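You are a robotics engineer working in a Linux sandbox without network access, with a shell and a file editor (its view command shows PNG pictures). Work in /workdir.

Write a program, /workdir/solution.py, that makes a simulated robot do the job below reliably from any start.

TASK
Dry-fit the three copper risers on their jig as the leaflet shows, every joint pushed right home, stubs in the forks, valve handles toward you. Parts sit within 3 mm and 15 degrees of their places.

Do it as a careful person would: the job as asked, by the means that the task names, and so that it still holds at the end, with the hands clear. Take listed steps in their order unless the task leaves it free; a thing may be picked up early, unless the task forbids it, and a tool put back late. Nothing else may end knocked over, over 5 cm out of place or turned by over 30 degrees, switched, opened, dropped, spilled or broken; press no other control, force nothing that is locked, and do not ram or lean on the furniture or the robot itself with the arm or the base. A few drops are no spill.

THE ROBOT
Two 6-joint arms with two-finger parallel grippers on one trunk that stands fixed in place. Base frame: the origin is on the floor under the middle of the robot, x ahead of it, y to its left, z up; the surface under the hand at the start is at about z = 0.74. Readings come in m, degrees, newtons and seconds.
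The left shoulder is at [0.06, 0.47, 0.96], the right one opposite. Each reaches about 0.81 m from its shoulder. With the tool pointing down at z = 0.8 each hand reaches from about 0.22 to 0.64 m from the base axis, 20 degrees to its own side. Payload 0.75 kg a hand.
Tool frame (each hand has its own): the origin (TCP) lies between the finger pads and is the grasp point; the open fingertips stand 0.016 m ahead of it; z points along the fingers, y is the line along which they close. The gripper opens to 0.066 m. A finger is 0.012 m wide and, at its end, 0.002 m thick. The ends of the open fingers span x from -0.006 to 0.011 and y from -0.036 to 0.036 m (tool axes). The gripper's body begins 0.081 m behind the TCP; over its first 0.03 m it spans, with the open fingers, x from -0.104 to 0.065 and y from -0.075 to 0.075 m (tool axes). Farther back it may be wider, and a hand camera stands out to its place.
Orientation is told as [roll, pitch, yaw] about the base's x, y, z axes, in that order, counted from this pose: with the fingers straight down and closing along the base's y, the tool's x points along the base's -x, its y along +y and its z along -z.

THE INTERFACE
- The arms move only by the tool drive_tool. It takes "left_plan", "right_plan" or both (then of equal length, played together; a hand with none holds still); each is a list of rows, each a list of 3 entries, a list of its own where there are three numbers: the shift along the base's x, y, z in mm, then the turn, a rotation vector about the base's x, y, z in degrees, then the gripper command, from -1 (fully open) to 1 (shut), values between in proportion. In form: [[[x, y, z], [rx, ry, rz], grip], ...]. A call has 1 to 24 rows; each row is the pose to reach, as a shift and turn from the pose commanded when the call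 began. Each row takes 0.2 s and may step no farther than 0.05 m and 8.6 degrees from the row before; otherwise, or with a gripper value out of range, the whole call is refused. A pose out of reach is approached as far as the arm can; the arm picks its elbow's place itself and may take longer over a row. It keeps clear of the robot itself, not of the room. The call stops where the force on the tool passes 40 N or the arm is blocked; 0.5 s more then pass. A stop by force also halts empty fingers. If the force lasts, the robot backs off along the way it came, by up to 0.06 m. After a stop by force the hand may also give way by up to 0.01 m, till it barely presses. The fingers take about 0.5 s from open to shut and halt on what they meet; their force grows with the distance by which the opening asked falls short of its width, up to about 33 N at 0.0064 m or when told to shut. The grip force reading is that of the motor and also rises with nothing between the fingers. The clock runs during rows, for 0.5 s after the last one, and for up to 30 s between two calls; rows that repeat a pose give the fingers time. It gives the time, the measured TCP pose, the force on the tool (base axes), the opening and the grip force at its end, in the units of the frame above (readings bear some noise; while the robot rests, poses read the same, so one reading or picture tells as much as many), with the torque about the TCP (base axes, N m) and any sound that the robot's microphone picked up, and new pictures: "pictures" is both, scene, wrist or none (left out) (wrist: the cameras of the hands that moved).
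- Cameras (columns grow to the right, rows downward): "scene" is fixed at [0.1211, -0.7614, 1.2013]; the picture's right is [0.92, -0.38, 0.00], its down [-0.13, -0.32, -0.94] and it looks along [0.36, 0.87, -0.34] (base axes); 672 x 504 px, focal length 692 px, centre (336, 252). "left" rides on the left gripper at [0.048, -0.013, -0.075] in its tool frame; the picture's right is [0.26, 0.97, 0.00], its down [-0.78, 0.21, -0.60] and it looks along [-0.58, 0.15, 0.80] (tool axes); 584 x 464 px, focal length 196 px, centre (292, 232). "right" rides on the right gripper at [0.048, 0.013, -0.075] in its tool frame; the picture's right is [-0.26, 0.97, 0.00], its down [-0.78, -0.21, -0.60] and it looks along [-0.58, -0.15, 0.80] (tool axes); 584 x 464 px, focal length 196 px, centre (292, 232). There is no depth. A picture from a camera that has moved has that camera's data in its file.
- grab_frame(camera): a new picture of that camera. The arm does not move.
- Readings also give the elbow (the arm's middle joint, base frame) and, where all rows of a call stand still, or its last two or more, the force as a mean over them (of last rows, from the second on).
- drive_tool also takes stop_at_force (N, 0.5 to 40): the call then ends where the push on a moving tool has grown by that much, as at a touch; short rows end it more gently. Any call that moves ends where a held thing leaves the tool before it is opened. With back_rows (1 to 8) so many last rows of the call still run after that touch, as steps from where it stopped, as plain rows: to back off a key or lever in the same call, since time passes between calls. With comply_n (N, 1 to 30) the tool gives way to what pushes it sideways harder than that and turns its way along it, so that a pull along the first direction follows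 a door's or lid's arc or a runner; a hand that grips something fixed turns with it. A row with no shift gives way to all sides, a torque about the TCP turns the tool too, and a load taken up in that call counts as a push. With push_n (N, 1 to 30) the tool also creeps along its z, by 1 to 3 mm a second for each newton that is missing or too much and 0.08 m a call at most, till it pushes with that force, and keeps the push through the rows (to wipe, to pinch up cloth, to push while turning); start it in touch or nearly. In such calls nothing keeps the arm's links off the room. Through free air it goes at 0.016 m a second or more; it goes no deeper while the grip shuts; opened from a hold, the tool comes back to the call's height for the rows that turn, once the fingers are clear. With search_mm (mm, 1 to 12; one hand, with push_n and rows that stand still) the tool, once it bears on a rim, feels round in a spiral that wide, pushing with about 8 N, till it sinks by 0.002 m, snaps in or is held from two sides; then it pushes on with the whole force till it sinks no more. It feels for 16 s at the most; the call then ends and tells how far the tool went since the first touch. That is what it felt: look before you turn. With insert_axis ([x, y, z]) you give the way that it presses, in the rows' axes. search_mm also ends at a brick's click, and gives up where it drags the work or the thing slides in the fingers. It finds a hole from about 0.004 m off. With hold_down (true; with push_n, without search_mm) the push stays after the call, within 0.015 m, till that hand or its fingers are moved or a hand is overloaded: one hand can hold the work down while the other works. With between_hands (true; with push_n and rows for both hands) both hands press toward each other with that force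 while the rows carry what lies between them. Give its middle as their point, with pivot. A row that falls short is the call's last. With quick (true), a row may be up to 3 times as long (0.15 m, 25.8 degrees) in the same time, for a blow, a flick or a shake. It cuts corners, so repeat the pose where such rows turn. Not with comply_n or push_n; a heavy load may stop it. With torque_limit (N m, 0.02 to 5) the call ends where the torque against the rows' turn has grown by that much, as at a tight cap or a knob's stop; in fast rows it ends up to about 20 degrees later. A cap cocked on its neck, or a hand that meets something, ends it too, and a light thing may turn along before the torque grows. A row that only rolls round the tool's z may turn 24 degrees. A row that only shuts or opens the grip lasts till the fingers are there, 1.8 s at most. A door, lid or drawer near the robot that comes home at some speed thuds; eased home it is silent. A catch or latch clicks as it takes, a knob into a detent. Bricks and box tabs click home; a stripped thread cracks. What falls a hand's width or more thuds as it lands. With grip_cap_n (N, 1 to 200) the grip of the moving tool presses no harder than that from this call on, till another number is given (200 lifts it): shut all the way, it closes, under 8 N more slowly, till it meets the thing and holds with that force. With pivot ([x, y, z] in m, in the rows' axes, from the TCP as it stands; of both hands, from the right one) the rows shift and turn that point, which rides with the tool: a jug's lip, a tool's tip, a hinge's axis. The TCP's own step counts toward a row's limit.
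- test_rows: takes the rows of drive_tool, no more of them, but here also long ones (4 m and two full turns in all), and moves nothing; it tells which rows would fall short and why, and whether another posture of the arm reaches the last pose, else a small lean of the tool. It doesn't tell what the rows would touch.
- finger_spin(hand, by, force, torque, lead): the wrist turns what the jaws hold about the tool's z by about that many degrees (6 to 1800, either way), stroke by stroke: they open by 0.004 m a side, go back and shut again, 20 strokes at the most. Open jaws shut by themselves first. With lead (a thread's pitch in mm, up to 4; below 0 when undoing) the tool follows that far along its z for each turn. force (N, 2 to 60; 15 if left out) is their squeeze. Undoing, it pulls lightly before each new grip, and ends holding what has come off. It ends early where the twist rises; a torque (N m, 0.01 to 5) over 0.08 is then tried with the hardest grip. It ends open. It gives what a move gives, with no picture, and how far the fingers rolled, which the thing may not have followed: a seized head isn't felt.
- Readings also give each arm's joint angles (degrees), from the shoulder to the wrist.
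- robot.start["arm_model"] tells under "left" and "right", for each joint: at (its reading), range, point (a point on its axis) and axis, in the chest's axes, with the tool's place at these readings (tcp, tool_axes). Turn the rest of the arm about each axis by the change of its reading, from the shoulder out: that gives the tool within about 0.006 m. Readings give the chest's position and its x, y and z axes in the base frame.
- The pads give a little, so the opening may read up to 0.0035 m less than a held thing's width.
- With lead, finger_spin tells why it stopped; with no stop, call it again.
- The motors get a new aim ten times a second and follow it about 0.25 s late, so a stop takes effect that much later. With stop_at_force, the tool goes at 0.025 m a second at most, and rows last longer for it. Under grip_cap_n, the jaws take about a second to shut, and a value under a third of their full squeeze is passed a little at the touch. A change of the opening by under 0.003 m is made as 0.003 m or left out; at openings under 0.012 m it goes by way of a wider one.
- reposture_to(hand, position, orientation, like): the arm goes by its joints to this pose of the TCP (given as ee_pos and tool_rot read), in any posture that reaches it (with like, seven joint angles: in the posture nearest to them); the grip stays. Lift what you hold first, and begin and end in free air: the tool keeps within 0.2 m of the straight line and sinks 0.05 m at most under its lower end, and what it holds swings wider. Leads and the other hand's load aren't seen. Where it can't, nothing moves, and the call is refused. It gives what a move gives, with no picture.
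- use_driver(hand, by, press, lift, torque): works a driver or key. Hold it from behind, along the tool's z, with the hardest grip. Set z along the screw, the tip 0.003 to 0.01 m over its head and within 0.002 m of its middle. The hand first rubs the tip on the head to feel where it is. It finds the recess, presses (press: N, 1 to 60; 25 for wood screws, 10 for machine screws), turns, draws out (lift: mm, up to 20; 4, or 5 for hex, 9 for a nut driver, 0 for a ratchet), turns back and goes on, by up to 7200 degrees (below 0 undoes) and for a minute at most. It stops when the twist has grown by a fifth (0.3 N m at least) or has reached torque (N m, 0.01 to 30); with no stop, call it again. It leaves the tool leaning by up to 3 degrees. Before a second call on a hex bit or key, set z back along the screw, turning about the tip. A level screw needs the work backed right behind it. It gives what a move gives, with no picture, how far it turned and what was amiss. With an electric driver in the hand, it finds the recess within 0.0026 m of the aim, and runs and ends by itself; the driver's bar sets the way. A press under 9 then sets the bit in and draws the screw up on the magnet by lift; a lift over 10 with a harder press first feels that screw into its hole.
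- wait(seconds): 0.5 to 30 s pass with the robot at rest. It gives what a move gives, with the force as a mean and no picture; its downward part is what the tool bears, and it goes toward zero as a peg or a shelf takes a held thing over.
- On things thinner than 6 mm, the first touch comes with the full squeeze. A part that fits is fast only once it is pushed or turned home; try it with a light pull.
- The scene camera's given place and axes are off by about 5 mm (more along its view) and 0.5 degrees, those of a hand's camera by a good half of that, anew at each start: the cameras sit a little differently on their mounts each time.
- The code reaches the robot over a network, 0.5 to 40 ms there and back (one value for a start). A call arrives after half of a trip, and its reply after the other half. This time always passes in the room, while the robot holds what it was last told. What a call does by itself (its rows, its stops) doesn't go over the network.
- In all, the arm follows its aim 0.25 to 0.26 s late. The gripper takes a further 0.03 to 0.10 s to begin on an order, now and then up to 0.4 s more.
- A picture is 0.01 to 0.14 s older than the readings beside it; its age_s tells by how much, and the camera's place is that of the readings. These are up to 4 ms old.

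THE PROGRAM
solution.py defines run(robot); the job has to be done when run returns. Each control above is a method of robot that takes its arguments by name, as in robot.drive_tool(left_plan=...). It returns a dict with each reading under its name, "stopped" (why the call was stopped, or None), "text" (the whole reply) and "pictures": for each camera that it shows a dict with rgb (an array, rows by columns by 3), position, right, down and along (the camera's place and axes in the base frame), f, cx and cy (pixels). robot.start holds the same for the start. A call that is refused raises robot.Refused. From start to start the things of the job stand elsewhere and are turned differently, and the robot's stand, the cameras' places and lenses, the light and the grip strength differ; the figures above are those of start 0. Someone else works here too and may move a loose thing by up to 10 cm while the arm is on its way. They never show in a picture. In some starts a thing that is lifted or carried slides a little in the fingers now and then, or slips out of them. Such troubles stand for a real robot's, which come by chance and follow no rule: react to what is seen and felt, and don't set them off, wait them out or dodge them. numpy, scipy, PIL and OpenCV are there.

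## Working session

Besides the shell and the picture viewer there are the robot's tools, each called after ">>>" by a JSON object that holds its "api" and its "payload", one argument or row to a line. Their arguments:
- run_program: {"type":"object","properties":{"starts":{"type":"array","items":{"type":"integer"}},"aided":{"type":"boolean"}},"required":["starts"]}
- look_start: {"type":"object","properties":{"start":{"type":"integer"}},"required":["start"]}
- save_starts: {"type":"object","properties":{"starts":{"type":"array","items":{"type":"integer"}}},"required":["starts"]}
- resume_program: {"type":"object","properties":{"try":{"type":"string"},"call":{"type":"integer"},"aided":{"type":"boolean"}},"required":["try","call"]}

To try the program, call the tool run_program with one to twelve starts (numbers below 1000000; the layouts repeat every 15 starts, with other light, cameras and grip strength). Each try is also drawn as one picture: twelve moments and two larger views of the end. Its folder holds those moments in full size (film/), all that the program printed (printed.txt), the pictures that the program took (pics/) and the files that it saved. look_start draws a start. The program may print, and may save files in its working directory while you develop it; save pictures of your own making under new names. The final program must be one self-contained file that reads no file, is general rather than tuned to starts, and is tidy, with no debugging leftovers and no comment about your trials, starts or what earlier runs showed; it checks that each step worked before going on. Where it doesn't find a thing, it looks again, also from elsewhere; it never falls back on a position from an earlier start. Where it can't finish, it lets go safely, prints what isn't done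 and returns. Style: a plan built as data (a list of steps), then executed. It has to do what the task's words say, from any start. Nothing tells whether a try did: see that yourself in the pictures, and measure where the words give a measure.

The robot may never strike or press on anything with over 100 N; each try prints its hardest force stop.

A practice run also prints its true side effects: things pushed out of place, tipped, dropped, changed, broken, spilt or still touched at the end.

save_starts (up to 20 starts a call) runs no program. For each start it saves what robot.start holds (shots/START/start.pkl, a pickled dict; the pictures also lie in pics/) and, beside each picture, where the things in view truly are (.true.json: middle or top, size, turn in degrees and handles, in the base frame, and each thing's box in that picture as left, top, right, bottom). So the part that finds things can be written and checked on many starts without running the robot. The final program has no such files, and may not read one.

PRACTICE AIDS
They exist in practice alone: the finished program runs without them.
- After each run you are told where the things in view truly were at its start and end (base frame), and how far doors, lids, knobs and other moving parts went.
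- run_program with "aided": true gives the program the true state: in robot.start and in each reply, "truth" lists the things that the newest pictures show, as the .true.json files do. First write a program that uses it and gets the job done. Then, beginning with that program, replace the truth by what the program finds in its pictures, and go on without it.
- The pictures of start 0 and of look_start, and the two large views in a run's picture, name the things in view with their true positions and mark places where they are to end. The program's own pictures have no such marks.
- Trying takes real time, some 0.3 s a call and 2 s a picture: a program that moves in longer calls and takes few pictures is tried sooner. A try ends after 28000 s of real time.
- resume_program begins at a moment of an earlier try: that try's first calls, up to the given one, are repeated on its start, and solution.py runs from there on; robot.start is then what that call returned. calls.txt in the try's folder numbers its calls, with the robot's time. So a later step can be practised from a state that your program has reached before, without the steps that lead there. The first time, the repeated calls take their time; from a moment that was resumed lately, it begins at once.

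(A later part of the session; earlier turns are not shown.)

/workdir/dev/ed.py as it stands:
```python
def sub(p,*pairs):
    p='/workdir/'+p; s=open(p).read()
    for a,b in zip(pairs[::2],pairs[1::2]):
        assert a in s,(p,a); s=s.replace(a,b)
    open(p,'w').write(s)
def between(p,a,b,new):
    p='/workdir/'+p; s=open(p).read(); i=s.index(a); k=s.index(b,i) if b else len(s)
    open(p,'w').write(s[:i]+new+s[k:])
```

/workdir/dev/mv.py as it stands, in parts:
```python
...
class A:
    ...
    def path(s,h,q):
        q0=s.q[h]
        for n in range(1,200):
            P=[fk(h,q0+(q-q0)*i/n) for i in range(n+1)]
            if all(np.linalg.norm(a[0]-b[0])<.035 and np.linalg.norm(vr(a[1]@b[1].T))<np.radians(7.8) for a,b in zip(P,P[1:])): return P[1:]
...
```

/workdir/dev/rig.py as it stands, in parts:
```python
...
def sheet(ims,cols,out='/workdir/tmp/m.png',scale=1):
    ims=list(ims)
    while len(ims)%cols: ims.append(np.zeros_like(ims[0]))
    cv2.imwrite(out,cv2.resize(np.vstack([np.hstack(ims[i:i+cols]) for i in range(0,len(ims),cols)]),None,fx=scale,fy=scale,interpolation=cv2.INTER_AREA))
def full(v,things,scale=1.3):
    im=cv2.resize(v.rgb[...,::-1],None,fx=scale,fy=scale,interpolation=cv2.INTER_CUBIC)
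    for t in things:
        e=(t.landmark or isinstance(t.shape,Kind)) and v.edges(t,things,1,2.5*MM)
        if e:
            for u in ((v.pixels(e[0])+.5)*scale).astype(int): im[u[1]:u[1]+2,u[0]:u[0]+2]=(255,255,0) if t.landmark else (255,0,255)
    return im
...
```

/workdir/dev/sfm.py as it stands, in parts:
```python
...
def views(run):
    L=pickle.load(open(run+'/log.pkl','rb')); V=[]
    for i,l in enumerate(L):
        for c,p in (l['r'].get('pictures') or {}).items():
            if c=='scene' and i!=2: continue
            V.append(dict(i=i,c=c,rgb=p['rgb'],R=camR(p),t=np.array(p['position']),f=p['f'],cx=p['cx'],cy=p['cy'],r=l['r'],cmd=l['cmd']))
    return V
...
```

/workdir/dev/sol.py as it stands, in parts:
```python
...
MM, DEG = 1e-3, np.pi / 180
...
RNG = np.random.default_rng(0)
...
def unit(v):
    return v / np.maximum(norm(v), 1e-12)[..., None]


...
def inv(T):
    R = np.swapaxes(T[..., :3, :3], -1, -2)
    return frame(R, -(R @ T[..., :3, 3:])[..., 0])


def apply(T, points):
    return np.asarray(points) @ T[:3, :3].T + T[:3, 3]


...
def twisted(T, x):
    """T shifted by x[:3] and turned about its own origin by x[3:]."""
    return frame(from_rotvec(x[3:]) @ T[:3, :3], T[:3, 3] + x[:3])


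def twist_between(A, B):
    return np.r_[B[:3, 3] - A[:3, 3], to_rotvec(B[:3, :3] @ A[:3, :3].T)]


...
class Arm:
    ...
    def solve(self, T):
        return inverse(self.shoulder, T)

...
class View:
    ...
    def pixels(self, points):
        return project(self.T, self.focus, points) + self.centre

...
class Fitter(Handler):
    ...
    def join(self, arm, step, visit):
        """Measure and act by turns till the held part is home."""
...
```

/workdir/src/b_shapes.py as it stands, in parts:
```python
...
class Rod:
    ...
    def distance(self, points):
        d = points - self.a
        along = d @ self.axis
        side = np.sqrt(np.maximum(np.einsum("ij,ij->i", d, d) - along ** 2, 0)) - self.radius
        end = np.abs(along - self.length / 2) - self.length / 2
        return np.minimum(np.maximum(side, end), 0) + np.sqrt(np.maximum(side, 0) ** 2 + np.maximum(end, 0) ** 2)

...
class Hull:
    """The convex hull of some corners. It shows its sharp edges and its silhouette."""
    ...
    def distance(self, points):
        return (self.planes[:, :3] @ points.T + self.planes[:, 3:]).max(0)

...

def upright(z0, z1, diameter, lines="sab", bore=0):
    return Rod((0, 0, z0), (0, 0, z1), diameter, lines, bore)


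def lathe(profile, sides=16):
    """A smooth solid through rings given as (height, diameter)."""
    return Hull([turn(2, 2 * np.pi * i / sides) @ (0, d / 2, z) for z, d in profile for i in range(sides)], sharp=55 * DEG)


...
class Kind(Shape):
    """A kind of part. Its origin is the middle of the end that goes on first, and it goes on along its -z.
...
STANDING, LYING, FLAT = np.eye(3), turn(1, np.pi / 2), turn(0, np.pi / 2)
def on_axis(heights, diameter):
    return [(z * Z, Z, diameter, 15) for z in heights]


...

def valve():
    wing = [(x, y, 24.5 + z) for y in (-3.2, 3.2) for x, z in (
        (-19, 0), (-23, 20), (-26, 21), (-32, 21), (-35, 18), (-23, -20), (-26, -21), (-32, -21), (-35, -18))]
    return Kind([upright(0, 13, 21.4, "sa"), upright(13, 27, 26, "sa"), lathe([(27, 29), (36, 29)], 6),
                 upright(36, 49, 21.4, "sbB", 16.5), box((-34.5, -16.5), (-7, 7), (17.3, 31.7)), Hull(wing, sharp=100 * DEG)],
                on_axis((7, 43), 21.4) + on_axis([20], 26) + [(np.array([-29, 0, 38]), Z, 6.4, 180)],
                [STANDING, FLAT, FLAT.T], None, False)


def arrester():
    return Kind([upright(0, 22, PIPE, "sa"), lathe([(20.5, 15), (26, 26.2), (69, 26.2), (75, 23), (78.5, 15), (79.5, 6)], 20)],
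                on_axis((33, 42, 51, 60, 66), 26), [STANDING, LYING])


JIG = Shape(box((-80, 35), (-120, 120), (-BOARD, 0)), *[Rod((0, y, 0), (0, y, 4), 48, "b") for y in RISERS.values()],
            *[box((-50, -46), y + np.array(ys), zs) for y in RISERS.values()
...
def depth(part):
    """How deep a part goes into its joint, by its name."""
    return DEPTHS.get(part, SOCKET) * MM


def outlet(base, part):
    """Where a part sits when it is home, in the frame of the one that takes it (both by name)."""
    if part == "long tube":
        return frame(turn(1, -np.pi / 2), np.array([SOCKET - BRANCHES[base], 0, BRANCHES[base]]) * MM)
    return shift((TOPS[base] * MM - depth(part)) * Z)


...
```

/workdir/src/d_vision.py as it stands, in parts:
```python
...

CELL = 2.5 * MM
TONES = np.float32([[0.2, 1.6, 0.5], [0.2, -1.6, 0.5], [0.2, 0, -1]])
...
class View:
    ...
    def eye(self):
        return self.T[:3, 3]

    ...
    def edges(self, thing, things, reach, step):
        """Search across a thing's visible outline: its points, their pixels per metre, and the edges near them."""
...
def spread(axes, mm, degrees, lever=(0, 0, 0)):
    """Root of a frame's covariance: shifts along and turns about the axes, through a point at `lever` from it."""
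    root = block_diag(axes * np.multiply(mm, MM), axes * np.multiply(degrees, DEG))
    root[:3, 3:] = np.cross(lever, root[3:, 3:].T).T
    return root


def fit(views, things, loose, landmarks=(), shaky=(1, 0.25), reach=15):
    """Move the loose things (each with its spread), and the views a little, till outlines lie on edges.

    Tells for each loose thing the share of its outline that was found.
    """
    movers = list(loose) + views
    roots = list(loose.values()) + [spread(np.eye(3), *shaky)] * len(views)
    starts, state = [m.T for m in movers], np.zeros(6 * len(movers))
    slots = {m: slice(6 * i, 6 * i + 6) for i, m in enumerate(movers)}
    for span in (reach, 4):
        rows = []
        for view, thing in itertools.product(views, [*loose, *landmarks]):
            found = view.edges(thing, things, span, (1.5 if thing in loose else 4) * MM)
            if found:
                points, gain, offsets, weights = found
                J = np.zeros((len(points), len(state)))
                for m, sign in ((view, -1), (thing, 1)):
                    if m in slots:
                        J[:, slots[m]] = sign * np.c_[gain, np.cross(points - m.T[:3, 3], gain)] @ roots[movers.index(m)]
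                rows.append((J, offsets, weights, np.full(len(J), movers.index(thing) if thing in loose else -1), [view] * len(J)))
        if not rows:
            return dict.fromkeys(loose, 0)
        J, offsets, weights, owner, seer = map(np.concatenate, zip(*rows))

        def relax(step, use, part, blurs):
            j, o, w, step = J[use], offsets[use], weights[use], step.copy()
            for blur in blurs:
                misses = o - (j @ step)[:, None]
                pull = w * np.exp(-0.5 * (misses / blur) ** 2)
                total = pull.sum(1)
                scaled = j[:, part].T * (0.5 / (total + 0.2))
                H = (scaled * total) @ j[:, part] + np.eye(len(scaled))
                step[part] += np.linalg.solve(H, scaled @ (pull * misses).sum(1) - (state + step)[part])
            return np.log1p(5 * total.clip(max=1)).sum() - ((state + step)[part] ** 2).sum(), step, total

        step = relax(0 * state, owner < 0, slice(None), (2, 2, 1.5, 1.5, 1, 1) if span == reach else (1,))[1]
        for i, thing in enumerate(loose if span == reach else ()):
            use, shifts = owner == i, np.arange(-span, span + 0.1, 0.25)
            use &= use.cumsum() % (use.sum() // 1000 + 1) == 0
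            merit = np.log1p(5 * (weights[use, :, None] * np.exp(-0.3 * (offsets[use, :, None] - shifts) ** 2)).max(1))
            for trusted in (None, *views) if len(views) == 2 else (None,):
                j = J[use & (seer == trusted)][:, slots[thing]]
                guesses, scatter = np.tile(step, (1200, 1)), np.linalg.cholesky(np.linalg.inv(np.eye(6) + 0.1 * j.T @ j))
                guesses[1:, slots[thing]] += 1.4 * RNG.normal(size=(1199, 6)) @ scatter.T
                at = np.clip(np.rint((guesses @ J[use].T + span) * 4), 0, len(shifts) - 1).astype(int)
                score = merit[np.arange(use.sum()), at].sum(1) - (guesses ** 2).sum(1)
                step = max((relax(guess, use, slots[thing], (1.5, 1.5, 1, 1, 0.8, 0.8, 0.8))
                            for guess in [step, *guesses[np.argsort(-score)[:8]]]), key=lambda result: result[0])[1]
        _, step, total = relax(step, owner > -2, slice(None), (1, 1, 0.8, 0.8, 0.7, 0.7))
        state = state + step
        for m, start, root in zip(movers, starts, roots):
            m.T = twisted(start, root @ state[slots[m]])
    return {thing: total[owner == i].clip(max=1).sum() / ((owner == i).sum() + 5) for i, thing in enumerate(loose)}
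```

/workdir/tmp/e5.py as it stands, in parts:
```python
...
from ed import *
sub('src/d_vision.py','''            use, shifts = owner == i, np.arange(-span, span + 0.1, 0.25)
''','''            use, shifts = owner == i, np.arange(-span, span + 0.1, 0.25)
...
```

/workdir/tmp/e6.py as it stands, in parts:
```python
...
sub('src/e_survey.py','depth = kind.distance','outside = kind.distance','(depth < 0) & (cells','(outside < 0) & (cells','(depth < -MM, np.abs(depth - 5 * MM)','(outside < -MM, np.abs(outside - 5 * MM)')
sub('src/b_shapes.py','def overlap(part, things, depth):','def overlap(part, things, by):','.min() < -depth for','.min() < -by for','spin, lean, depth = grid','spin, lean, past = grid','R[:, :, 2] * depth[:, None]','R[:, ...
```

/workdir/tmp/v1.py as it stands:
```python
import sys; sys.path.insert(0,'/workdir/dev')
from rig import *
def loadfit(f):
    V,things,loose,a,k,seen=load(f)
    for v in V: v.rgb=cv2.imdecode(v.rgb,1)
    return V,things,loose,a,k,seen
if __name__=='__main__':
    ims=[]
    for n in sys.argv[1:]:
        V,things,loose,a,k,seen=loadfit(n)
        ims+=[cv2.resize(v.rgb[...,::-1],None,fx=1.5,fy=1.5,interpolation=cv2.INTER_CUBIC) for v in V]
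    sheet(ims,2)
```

View /workdir/tmp/mv.png

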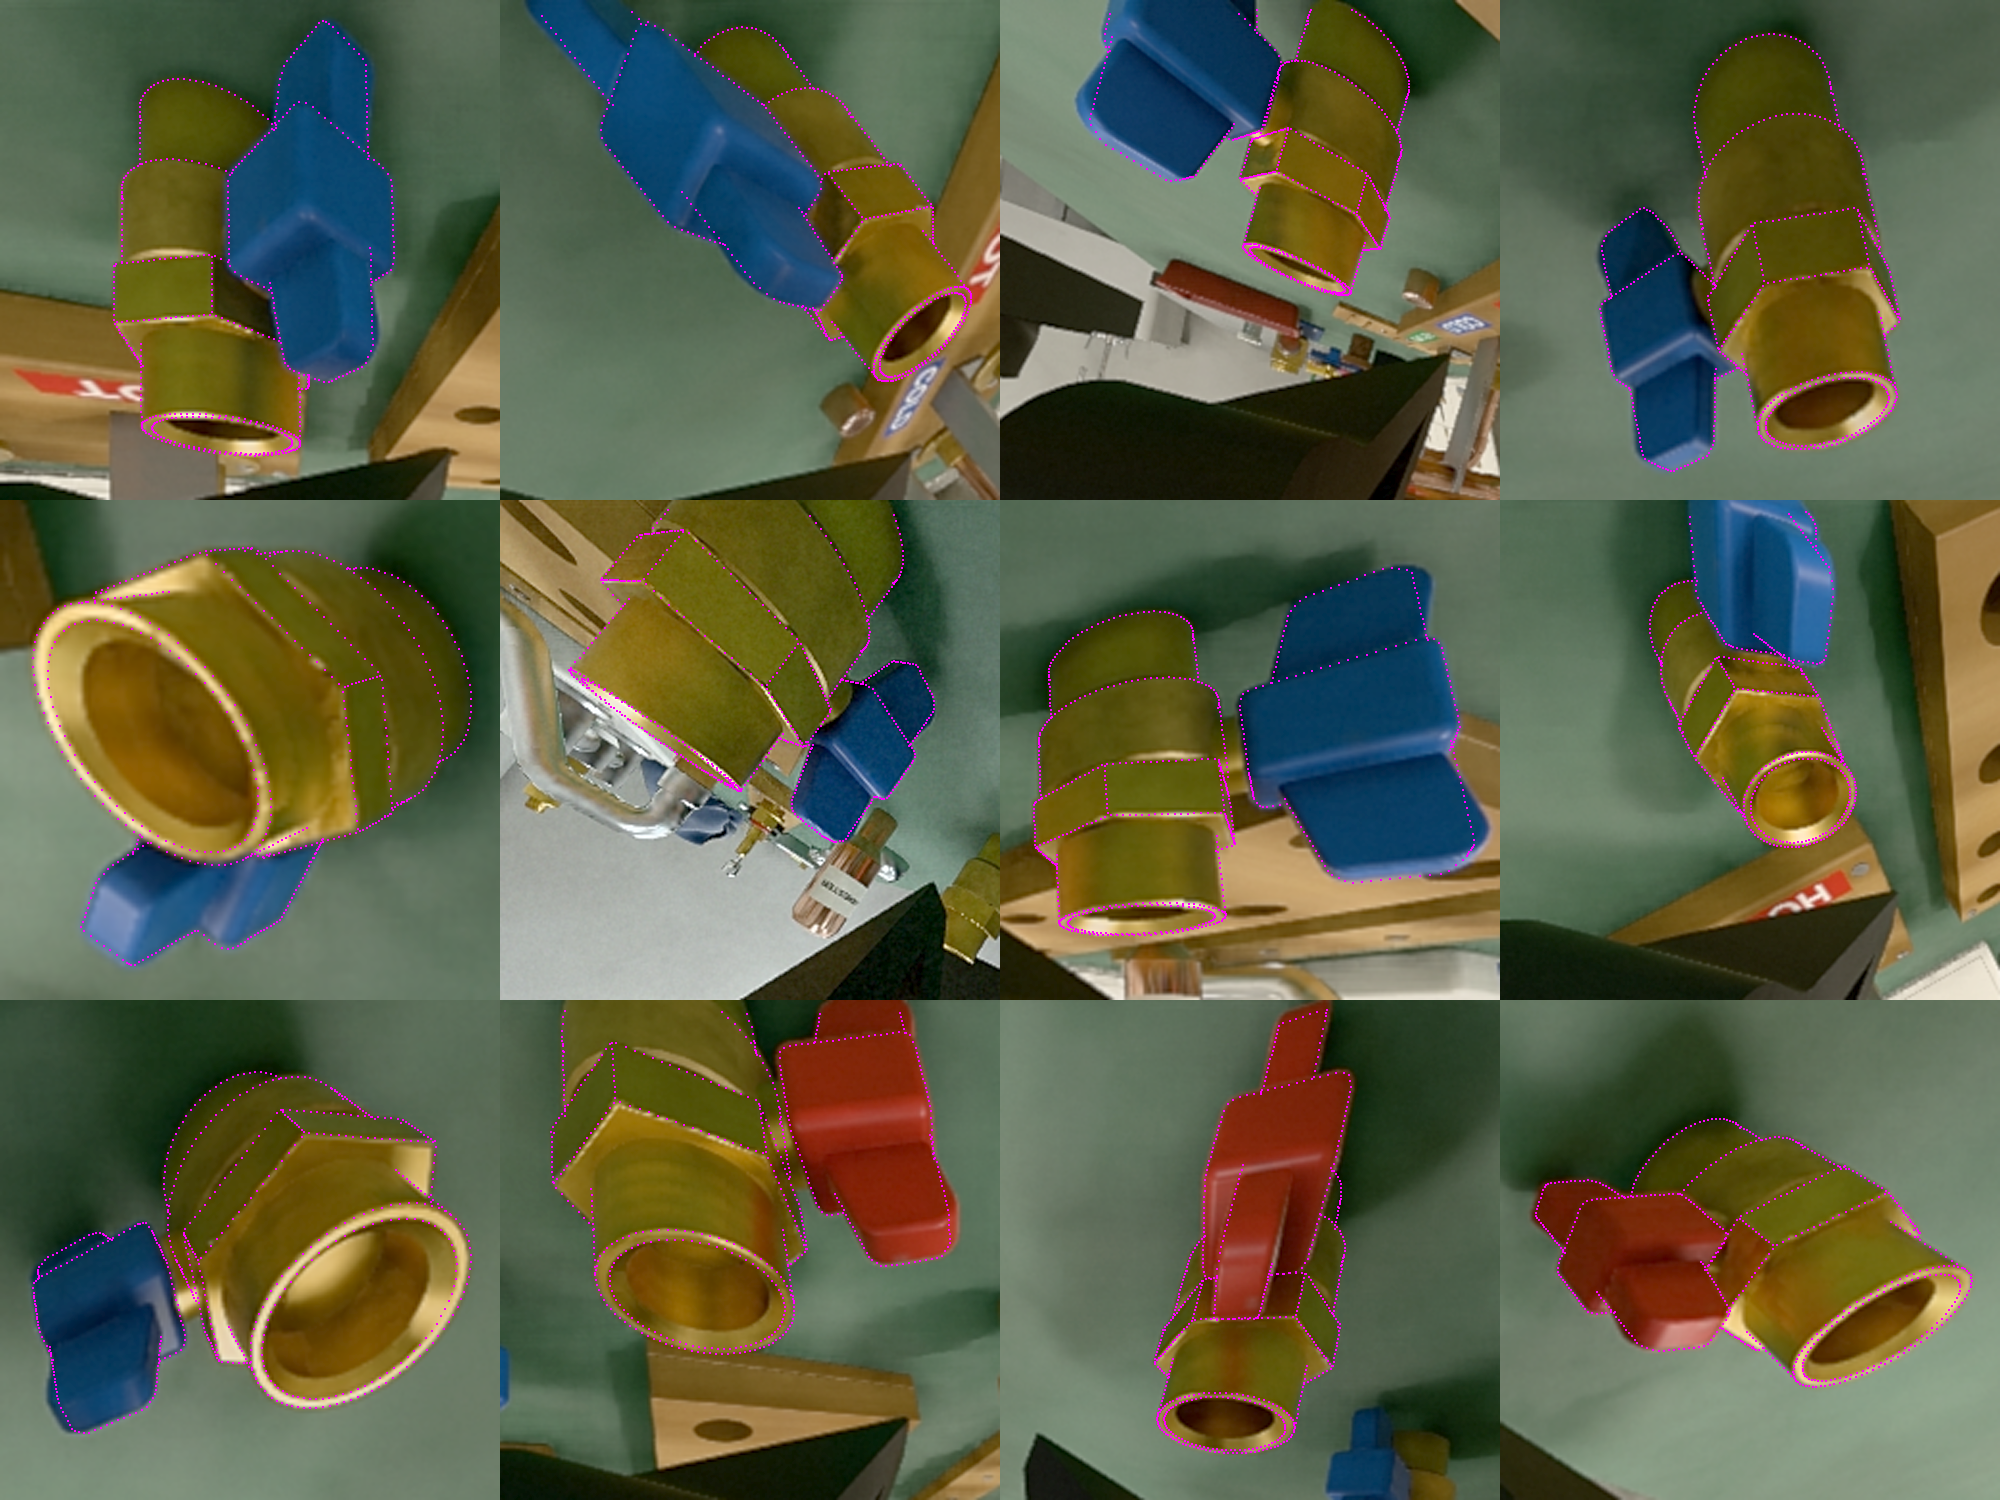

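View /workdir/tmp/ma.png

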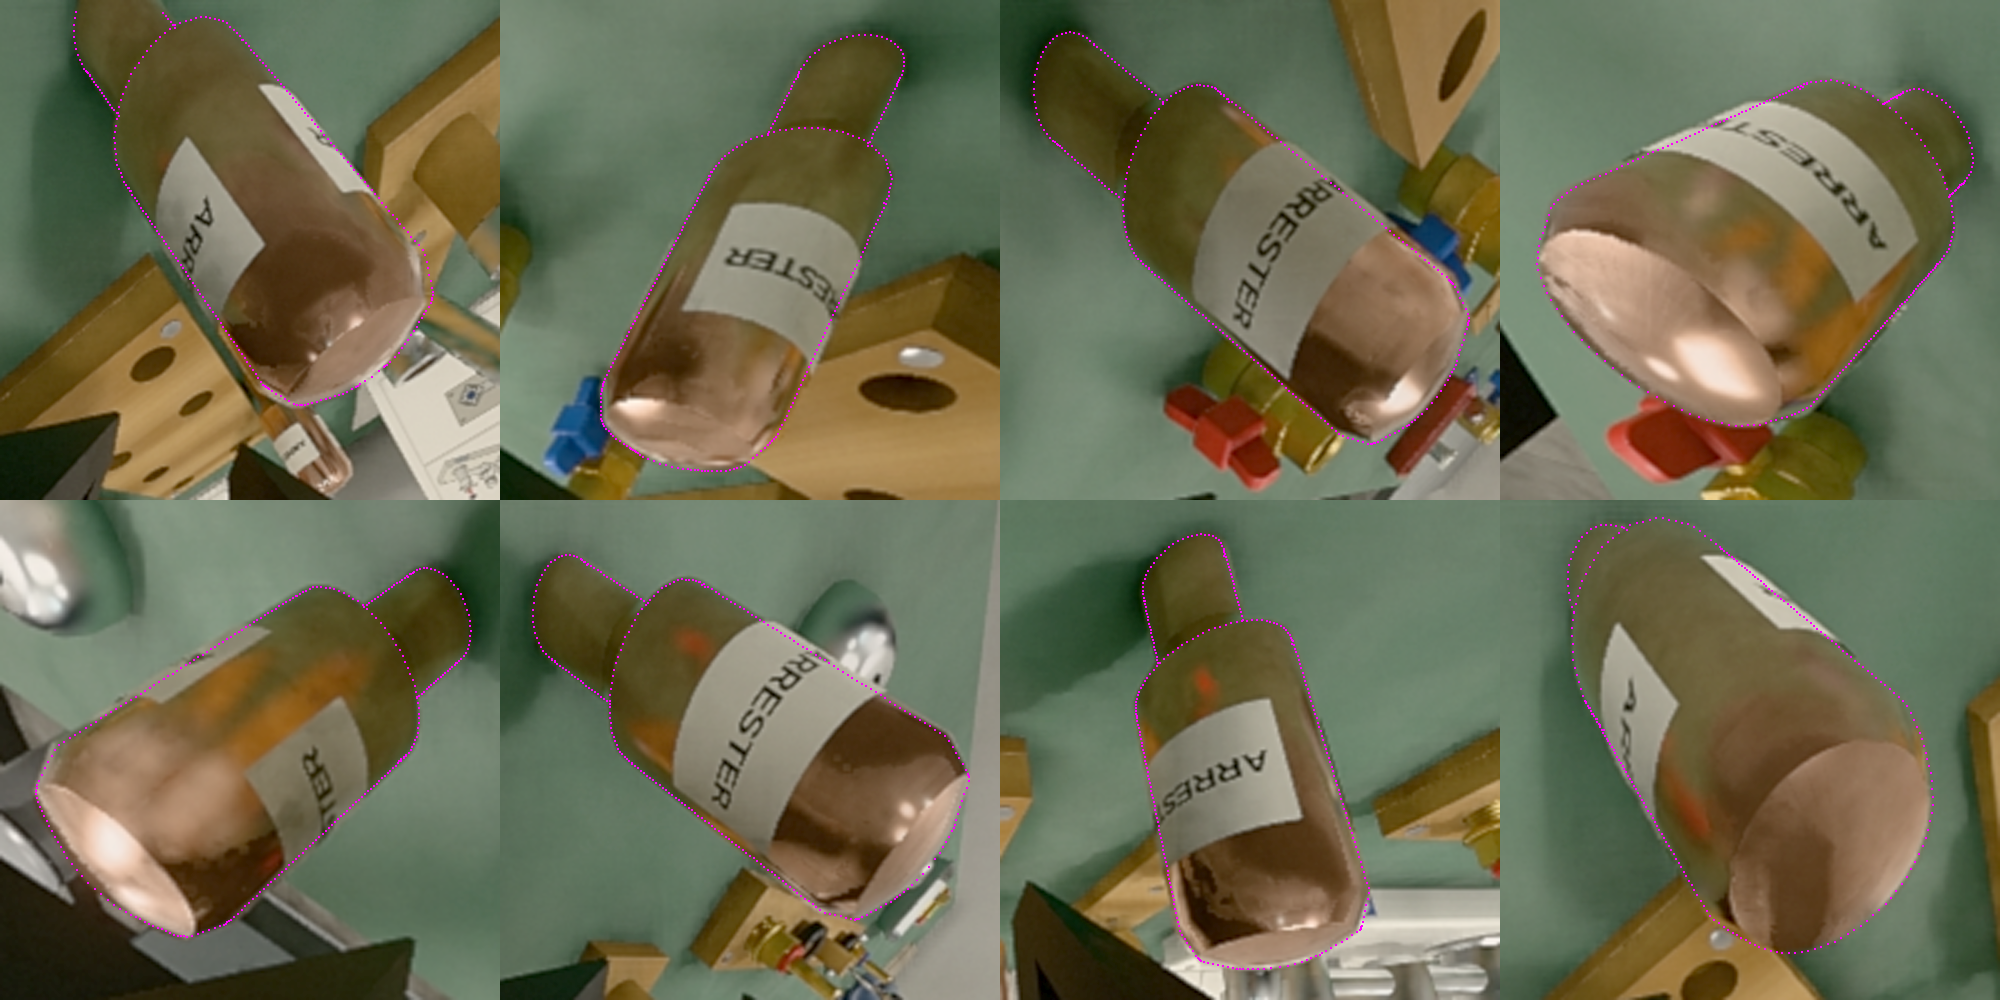

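```bash
cd /workdir; cp src/d_vision.py tmp/d_vision_old.py; cat > tmp/e1.py <<'E'
import sys; sys.path.insert(0,'/workdir/dev')
from ed import *
between('src/b_shapes.py','def valve():','JIG = ','''def valve():
    wing = [(x, y * side, 24.5 + z * end) for side in (-1, 1) for end in (-1, 1) for x, y, z in (
        (-18, 2.8, 0), (-21.8, 2.6, 19.4), (-23.6, 2.2, 21), (-32, 2.2, 21), (-34.4, 2.2, 19.8), (-35.3, 2.2, 17), (-33.6, 2.9, 17))]
    return Kind([upright(0, 14, 21.8, "sa"), upright(14, 27.8, 26, "sa"), lathe([(27.8, 29), (36.2, 29)], 6),
                 upright(36.2, 49, 21.8, "sbB", 19.3), cushion((-34, -15.5), (-7, 7), (17.5, 31.5), 1.5), Hull(wing, sharp=np.pi)],
                on_axis((7, 43), 21.8) + on_axis([20], 25.5) + [(np.array([-29, 0, 38]), Z, 5.8, 180)],
                [STANDING, FLAT, FLAT.T], None, False)


def arrester():
    return Kind([upright(0, 23, 15.7, "sa"), lathe([(22, 15), (26, 26.2), (71.2, 26.2), (76, 22.4), (78.5, 12.2), (79.3, 5)], 20)],
                on_axis((33, 42, 51, 60, 66), 26), [STANDING, LYING])


''')
sub('src/b_shapes.py','def upright(z0','''def cushion(xs, ys, zs, radius):
    """A box with rounded edges."""
    inner = np.array(list(itertools.product(*[(low + radius, high - radius) for low, high in (xs, ys, zs)])))
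    ball = unit(np.array([d for d in itertools.product((-1.0, 0, 1), repeat=3) if 0 < np.count_nonzero(d) < 3]))
    return Hull((inner[:, None] + radius * ball).reshape(-1, 3), sharp=np.pi)


def upright(z0''')
between('src/d_vision.py','def fit(',None,'''def fit(views, things, loose, landmarks=(), shaky=(1, 0.25), reach=15):
    """Move the loose things (each with its spread), and the views a little, till outlines lie on edges.

    A thing may look a little larger or smaller in each view, so that its size tells little about its distance.
    Tells for each loose thing the share of its outline that was found.
    """
    movers, width = list(loose) + views, 6 + len(views)
    roots = dict(zip(movers, list(loose.values()) + [spread(np.eye(3), *shaky)] * len(views)))
    starts, state = [m.T for m in movers], np.zeros(width * len(movers))
    slots, sizes = {m: slice(width * i, width * (i + 1)) for i, m in enumerate(movers)}, np.arange(len(state)) % width >= 6
    for span in (reach, 4):
        rows = []
        for view, thing in itertools.product(views, [*loose, *landmarks]):
            found = view.edges(thing, things, span, (1.5 if thing in loose else 4) * MM)
            if found:
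                points, gain, offsets, weights = found
                J = np.zeros((len(points), len(state)))
                for m, sign in ((view, -1), (thing, 1)):
                    if m in slots:
                        J[:, slots[m]][:, :6] = sign * np.c_[gain, np.cross(points - m.T[:3, 3], gain)] @ roots[m]
                if thing in loose:
                    J[:, slots[thing]][:, 6 + views.index(view)] = SWELL * gain @ (points.mean(0) - view.eye)
                rows.append((J, offsets - (J @ (state * sizes))[:, None], weights,
                             np.full(len(J), movers.index(thing) if thing in loose else -1), [view] * len(J)))
        if not rows:
            return dict.fromkeys(loose, 0)
        J, offsets, weights, owner, seer = map(np.concatenate, zip(*rows))

        def relax(step, use, part, blurs):
            j, o, w, step = J[use], offsets[use], weights[use], step.copy()
            for blur in blurs:
                misses = o - (j @ step)[:, None]
                pull = w * np.exp(-0.5 * (misses / blur) ** 2)
                total = pull.sum(1)
                scaled = j[:, part].T * (0.5 / (total + 0.2))
                H = (scaled * total) @ j[:, part] + np.eye(len(scaled))
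                step[part] += np.linalg.solve(H, scaled @ (pull * misses).sum(1) - (state + step)[part])
            return np.log1p(5 * total.clip(max=1)).sum() - ((state + step)[part] ** 2).sum(), step, total

        step = relax(0 * state, owner < 0, slice(None), (2, 2, 1.5, 1.5, 1, 1) if span == reach else (1,))[1]
        for i, thing in enumerate(loose if span == reach else ()):
            use, shifts = owner == i, np.arange(-span, span + 0.1, 0.25)
            use &= use.cumsum() % (use.sum() // 1000 + 1) == 0
            merit = np.log1p(5 * (weights[use, :, None] * np.exp(-0.3 * (offsets[use, :, None] - shifts) ** 2)).max(1))
            for trusted in (None, *views) if len(views) == 2 else (None,):
                j = J[use & (seer == trusted)][:, slots[thing]]
                guesses, scatter = np.tile(step, (1200, 1)), np.linalg.cholesky(np.linalg.inv(np.eye(width) + 0.1 * j.T @ j))
                guesses[1:, slots[thing]] += 1.4 * RNG.normal(size=(1199, width)) @ scatter.T
                at = np.clip(np.rint((guesses @ J[use].T + span) * 4), 0, len(shifts) - 1).astype(int)
                score = merit[np.arange(use.sum()), at].sum(1) - (guesses ** 2).sum(1)
                step = max((relax(guess, use, slots[thing], (1.5, 1.5, 1, 1, 0.8, 0.8, 0.8))
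                            for guess in [step, *guesses[np.argsort(-score)[:8]]]), key=lambda result: result[0])[1]
        _, step, total = relax(step, owner > -2, slice(None), (1, 1, 0.8, 0.8, 0.7, 0.7))
        state = state + step
        for m, start in zip(movers, starts):
            m.T = twisted(start, roots[m] @ state[slots[m]][:6])
    return {thing: total[owner == i].clip(max=1).sum() / ((owner == i).sum() + 5) for i, thing in enumerate(loose)}
''')
sub('src/d_vision.py','CELL = 2.5 * MM','CELL, SWELL = 2.5 * MM, 0.015')
E
python3 tmp/e1.py; python3 build.py; cat build.py; cat > tmp/v6.py <<'E'
from v1 import *
import glob,re
def relpose(loose):
    base,part=list(loose)
    seat=base.T@outlet(base.name,part.name); mouth=apply(seat,depth(part.name)*Z)
    return (inv(seat)@part.T)[:3,3]/MM, part, base
files=sorted(glob.glob(sys.argv[1]))[::int(sys.argv[2])]
for f in files:
    s=f[-21:-12]
    for sw in (0,.015,.03):
        sol.SWELL=sw
        V,things,loose,a,k,seen=loadfit(f)
        sh=fit(V,things,loose,*a,**k); x,p,b=relpose(loose)
        s+=f'  {p.name[:4] if not sw else ""} [{x[0]:5.1f} {x[1]:5.1f} {x[2]:5.1f}] '+' '.join(f'{v:.2f}' for v in sh.values())
    print(s,flush=True)
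E
OMP_NUM_THREADS=1 python3 tmp/v6.py 'runs/036_start0/fits/*measure.pkl' 2
```

```text
import glob,sys
s=''.join(open(f).read() for f in sorted(glob.glob('/workdir/src/[a-z]_*.py')))
open('/workdir/dev/sol.py','w').write(s)
if 'final' in sys.argv: open('/workdir/solution.py','w').write(s)
fits/0613  blue [ -1.5   0.7  29.2] 0.52 0.33   [ -1.6   1.4  28.7] 0.45 0.35   [ -1.3   1.5  27.9] 0.57 0.35
fits/0626  blue [ -2.7   1.1  13.7] 0.46 0.53   [ -1.1   0.2  13.8] 0.46 0.52   [ -1.0  -0.1  13.9] 0.49 0.52
fits/0644  blue [ -3.5  -2.3  14.9] 0.46 0.49   [ -2.2  -2.0  14.5] 0.43 0.51   [ -1.7  -2.4  14.4] 0.37 0.49
fits/0654  blue [ -3.5   0.4  15.1] 0.40 0.53   [ -1.4   0.1  15.1] 0.42 0.51   [  0.0   0.8  15.2] 0.42 0.51
fits/0662  blue [ -1.8   1.1  15.6] 0.34 0.33   [ -3.5   2.2  15.7] 0.40 0.54   [ -2.4   1.4  15.8] 0.41 0.52
fits/0677  blue [ -3.5  -0.3  16.1] 0.46 0.49   [ -2.7  -0.9  16.2] 0.48 0.48   [ -0.4  -1.7  16.2] 0.49 0.44
fits/0691  blue [ -1.5  -0.3  17.4] 0.34 0.51   [ -1.1  -0.7  17.3] 0.33 0.51   [ -1.9  -0.7  17.1] 0.45 0.51
fits/0714  blue [ -2.9  -0.8  18.3] 0.42 0.50   [ -0.6  -1.2  17.6] 0.42 0.48   [ -0.5  -1.2  17.5] 0.43 0.43
fits/0727  blue [ -2.1  -1.4  17.2] 0.42 0.43   [ -2.1  -1.6  17.4] 0.39 0.42   [ -2.3  -1.6  17.2] 0.47 0.41
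fits/0743  blue [ -2.6  -0.7  15.7] 0.42 0.40   [ -1.5  -1.1  15.5] 0.45 0.41   [ -1.9  -1.6  15.7] 0.48 0.42
fits/0757  blue [ -1.9   0.6  15.5] 0.49 0.41   [ -1.5   0.3  16.0] 0.49 0.41   [ -0.7   0.1  16.1] 0.51 0.40
fits/0768  blue [ -1.8   0.4  15.8] 0.54 0.41   [ -0.7   0.3  15.6] 0.53 0.43   [  0.0   0.1  15.8] 0.55 0.42
fits/0782  blue [ -0.0  -0.9  14.8] 0.48 0.40   [  1.4  -1.1  14.3] 0.48 0.43   [  1.3  -1.3  14.5] 0.54 0.43
fits/0796  blue [ -0.6   1.0  15.6] 0.53 0.32   [ -0.3   0.6  15.7] 0.54 0.34   [ -0.8   0.6  15.6] 0.49 0.39
fits/0816  blue [ -1.6  -0.3  15.3] 0.40 0.38   [ -0.7  -0.7  16.2] 0.47 0.37   [ -0.4  -0.9  16.3] 0.48 0.37
fits/0849  blue [ -1.4   1.2  28.9] 0.51 0.33   [ -0.0   2.1  28.2] 0.54 0.29   [  1.6   2.7  27.9] 0.53 0.25
fits/0861  blue [ -3.1   0.1  13.3] 0.51 0.47   [ -1.1  -0.9  13.5] 0.61 0.41   [ -0.6  -0.8  13.8] 0.63 0.38
fits/0876  blue [ -1.9  -1.3  12.8] 0.59 0.48   [ -0.8  -1.2  12.6] 0.64 0.51   [  1.0  -1.4  12.7] 0.65 0.41
fits/0887  blue [ -4.1  -0.4  12.9] 0.48 0.58   [ -3.9  -0.5  12.9] 0.49 0.58   [ -2.8  -0.4  12.4] 0.57 0.57
fits/0899  blue [ -1.0   1.6  13.4] 0.53 0.53   [ -0.8   1.5  13.6] 0.57 0.54   [ -0.8   1.5  12.7] 0.57 0.58
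fits/0914  blue [ -4.0   1.4  12.6] 0.53 0.44   [ -3.9   1.1  12.5] 0.52 0.43   [ -3.9   0.9  12.3] 0.51 0.42
fits/0925  blue [ -2.2  -1.0  13.4] 0.41 0.45   [ -2.6  -1.1  13.4] 0.44 0.45   [ -1.2  -1.6  13.0] 0.46 0.43
fits/0938  blue [ -3.3   0.7  14.8] 0.54 0.51   [ -2.9  -0.7  15.2] 0.55 0.51   [ -1.4  -1.3  15.4] 0.56 0.47
fits/0951  blue [ -2.8   3.6  14.8] 0.59 0.47   [ -1.7   3.5  13.7] 0.59 0.47   [ -0.4   1.7  14.3] 0.53 0.45
fits/0961  blue [ -0.4   0.4   7.3] 0.34 0.39   [  0.4   0.3   7.4] 0.34 0.37   [  0.8   0.3   7.8] 0.37 0.40
fits/0972  blue [ -0.8  -1.2  18.1] 0.49 0.53   [ -0.7  -1.5  18.2] 0.52 0.53   [ -1.0  -1.6  18.2] 0.59 0.52
fits/0979  blue [ -0.7   0.5  17.9] 0.52 0.51   [ -0.4   0.6  17.5] 0.51 0.53   [  1.4   0.1  17.3] 0.51 0.51
fits/0991  blue [ -5.4   0.6  16.7] 0.56 0.52   [ -4.1   0.4  16.4] 0.54 0.53   [ -1.3  -0.0  16.6] 0.51 0.40
fits/1006  blue [ -2.1  -0.2  15.4] 0.50 0.53   [ -1.1  -0.2  15.6] 0.50 0.54   [ -0.2  -0.6  15.2] 0.54 0.54
fits/1028  blue [ -3.2  -0.8  15.5] 0.49 0.59   [ -2.5  -1.0  15.4] 0.51 0.59   [ -2.6  -1.4  15.4] 0.57 0.60
```

```bash
cd /workdir; cat > tmp/v7.py <<'E'
from v1 import *
def pic(v,things,loose,P,r,N=560):
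    u=v.pixels(P+np.vstack([np.eye(3),-np.eye(3)])*r); c=(u.min(0)+u.max(0))/2; size=int(min(np.ptp(u,axis=0).max(),400))
    x,y=np.clip(c.astype(int)-size//2,0,[584-size,464-size])
    im=cv2.resize(v.rgb[y:y+size,x:x+size,::-1],(N,N),interpolation=cv2.INTER_CUBIC)
    im=(255*(im/255)**.7).astype(np.uint8)
    for p,col in zip(loose,((255,255,0),(255,0,255))):
        e=v.edges(p,things,1,1.5*MM)
        if e:
            for a,b in ((v.pixels(e[0])+.5-(x,y))*N/size).astype(int):
                if 0<=a<N-2 and 0<=b<N-2: im[b:b+3,a:a+3]=col
    return im
if __name__=='__main__':
    ims=[]
    for f in sys.argv[1:]:
        V,things,loose,a,k,seen=loadfit(f)
        T0=[v.T for v in V]
        print(fit(V,things,loose,*a,**k).values(),[(twist_between(A,v.T)*[1e3,1e3,1e3,57,57,57]).round(1) for A,v in zip(T0,V)])
        ims+=[pic(v,things,loose,list(loose)[1].T[:3,3],30*MM) for v in V]
    sheet(ims,2 if len(ims)<8 else 4)
E
OMP_NUM_THREADS=1 python3 tmp/v7.py runs/036_start0/fits/{0626,0677,0876,0991}_measure.pkl
```

```text
dict_values([np.float64(0.4653224602649598), np.float64(0.5208262230384266)]) [array([ 0.3,  0.1,  0.1, -0.1,  0. , -0. ]), array([-0.2, -0.3,  0.1, -0. ,  0. ,  0. ])]
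dict_values([np.float64(0.4929341137300527), np.float64(0.48198732544934386)]) [array([-0. ,  0.5,  0.6, -0. , -0.1,  0.1]), array([ 0.2, -0.5,  0.4,  0.1,  0. , -0. ])]
dict_values([np.float64(0.6374372707066512), np.float64(0.47665992532144424)]) [array([ 0.7,  0. ,  0.2,  0. , -0.1,  0. ]), array([ 0.4,  0.1,  0.7,  0.1, -0.1, -0. ])]
dict_values([np.float64(0.522604245755493), np.float64(0.5307658702949636)]) [array([ 0.3, -0.1,  0.4, -0.1,  0.2,  0.1]), array([-0.2,  0.2,  0.2,  0. , -0. , -0.1])]
```

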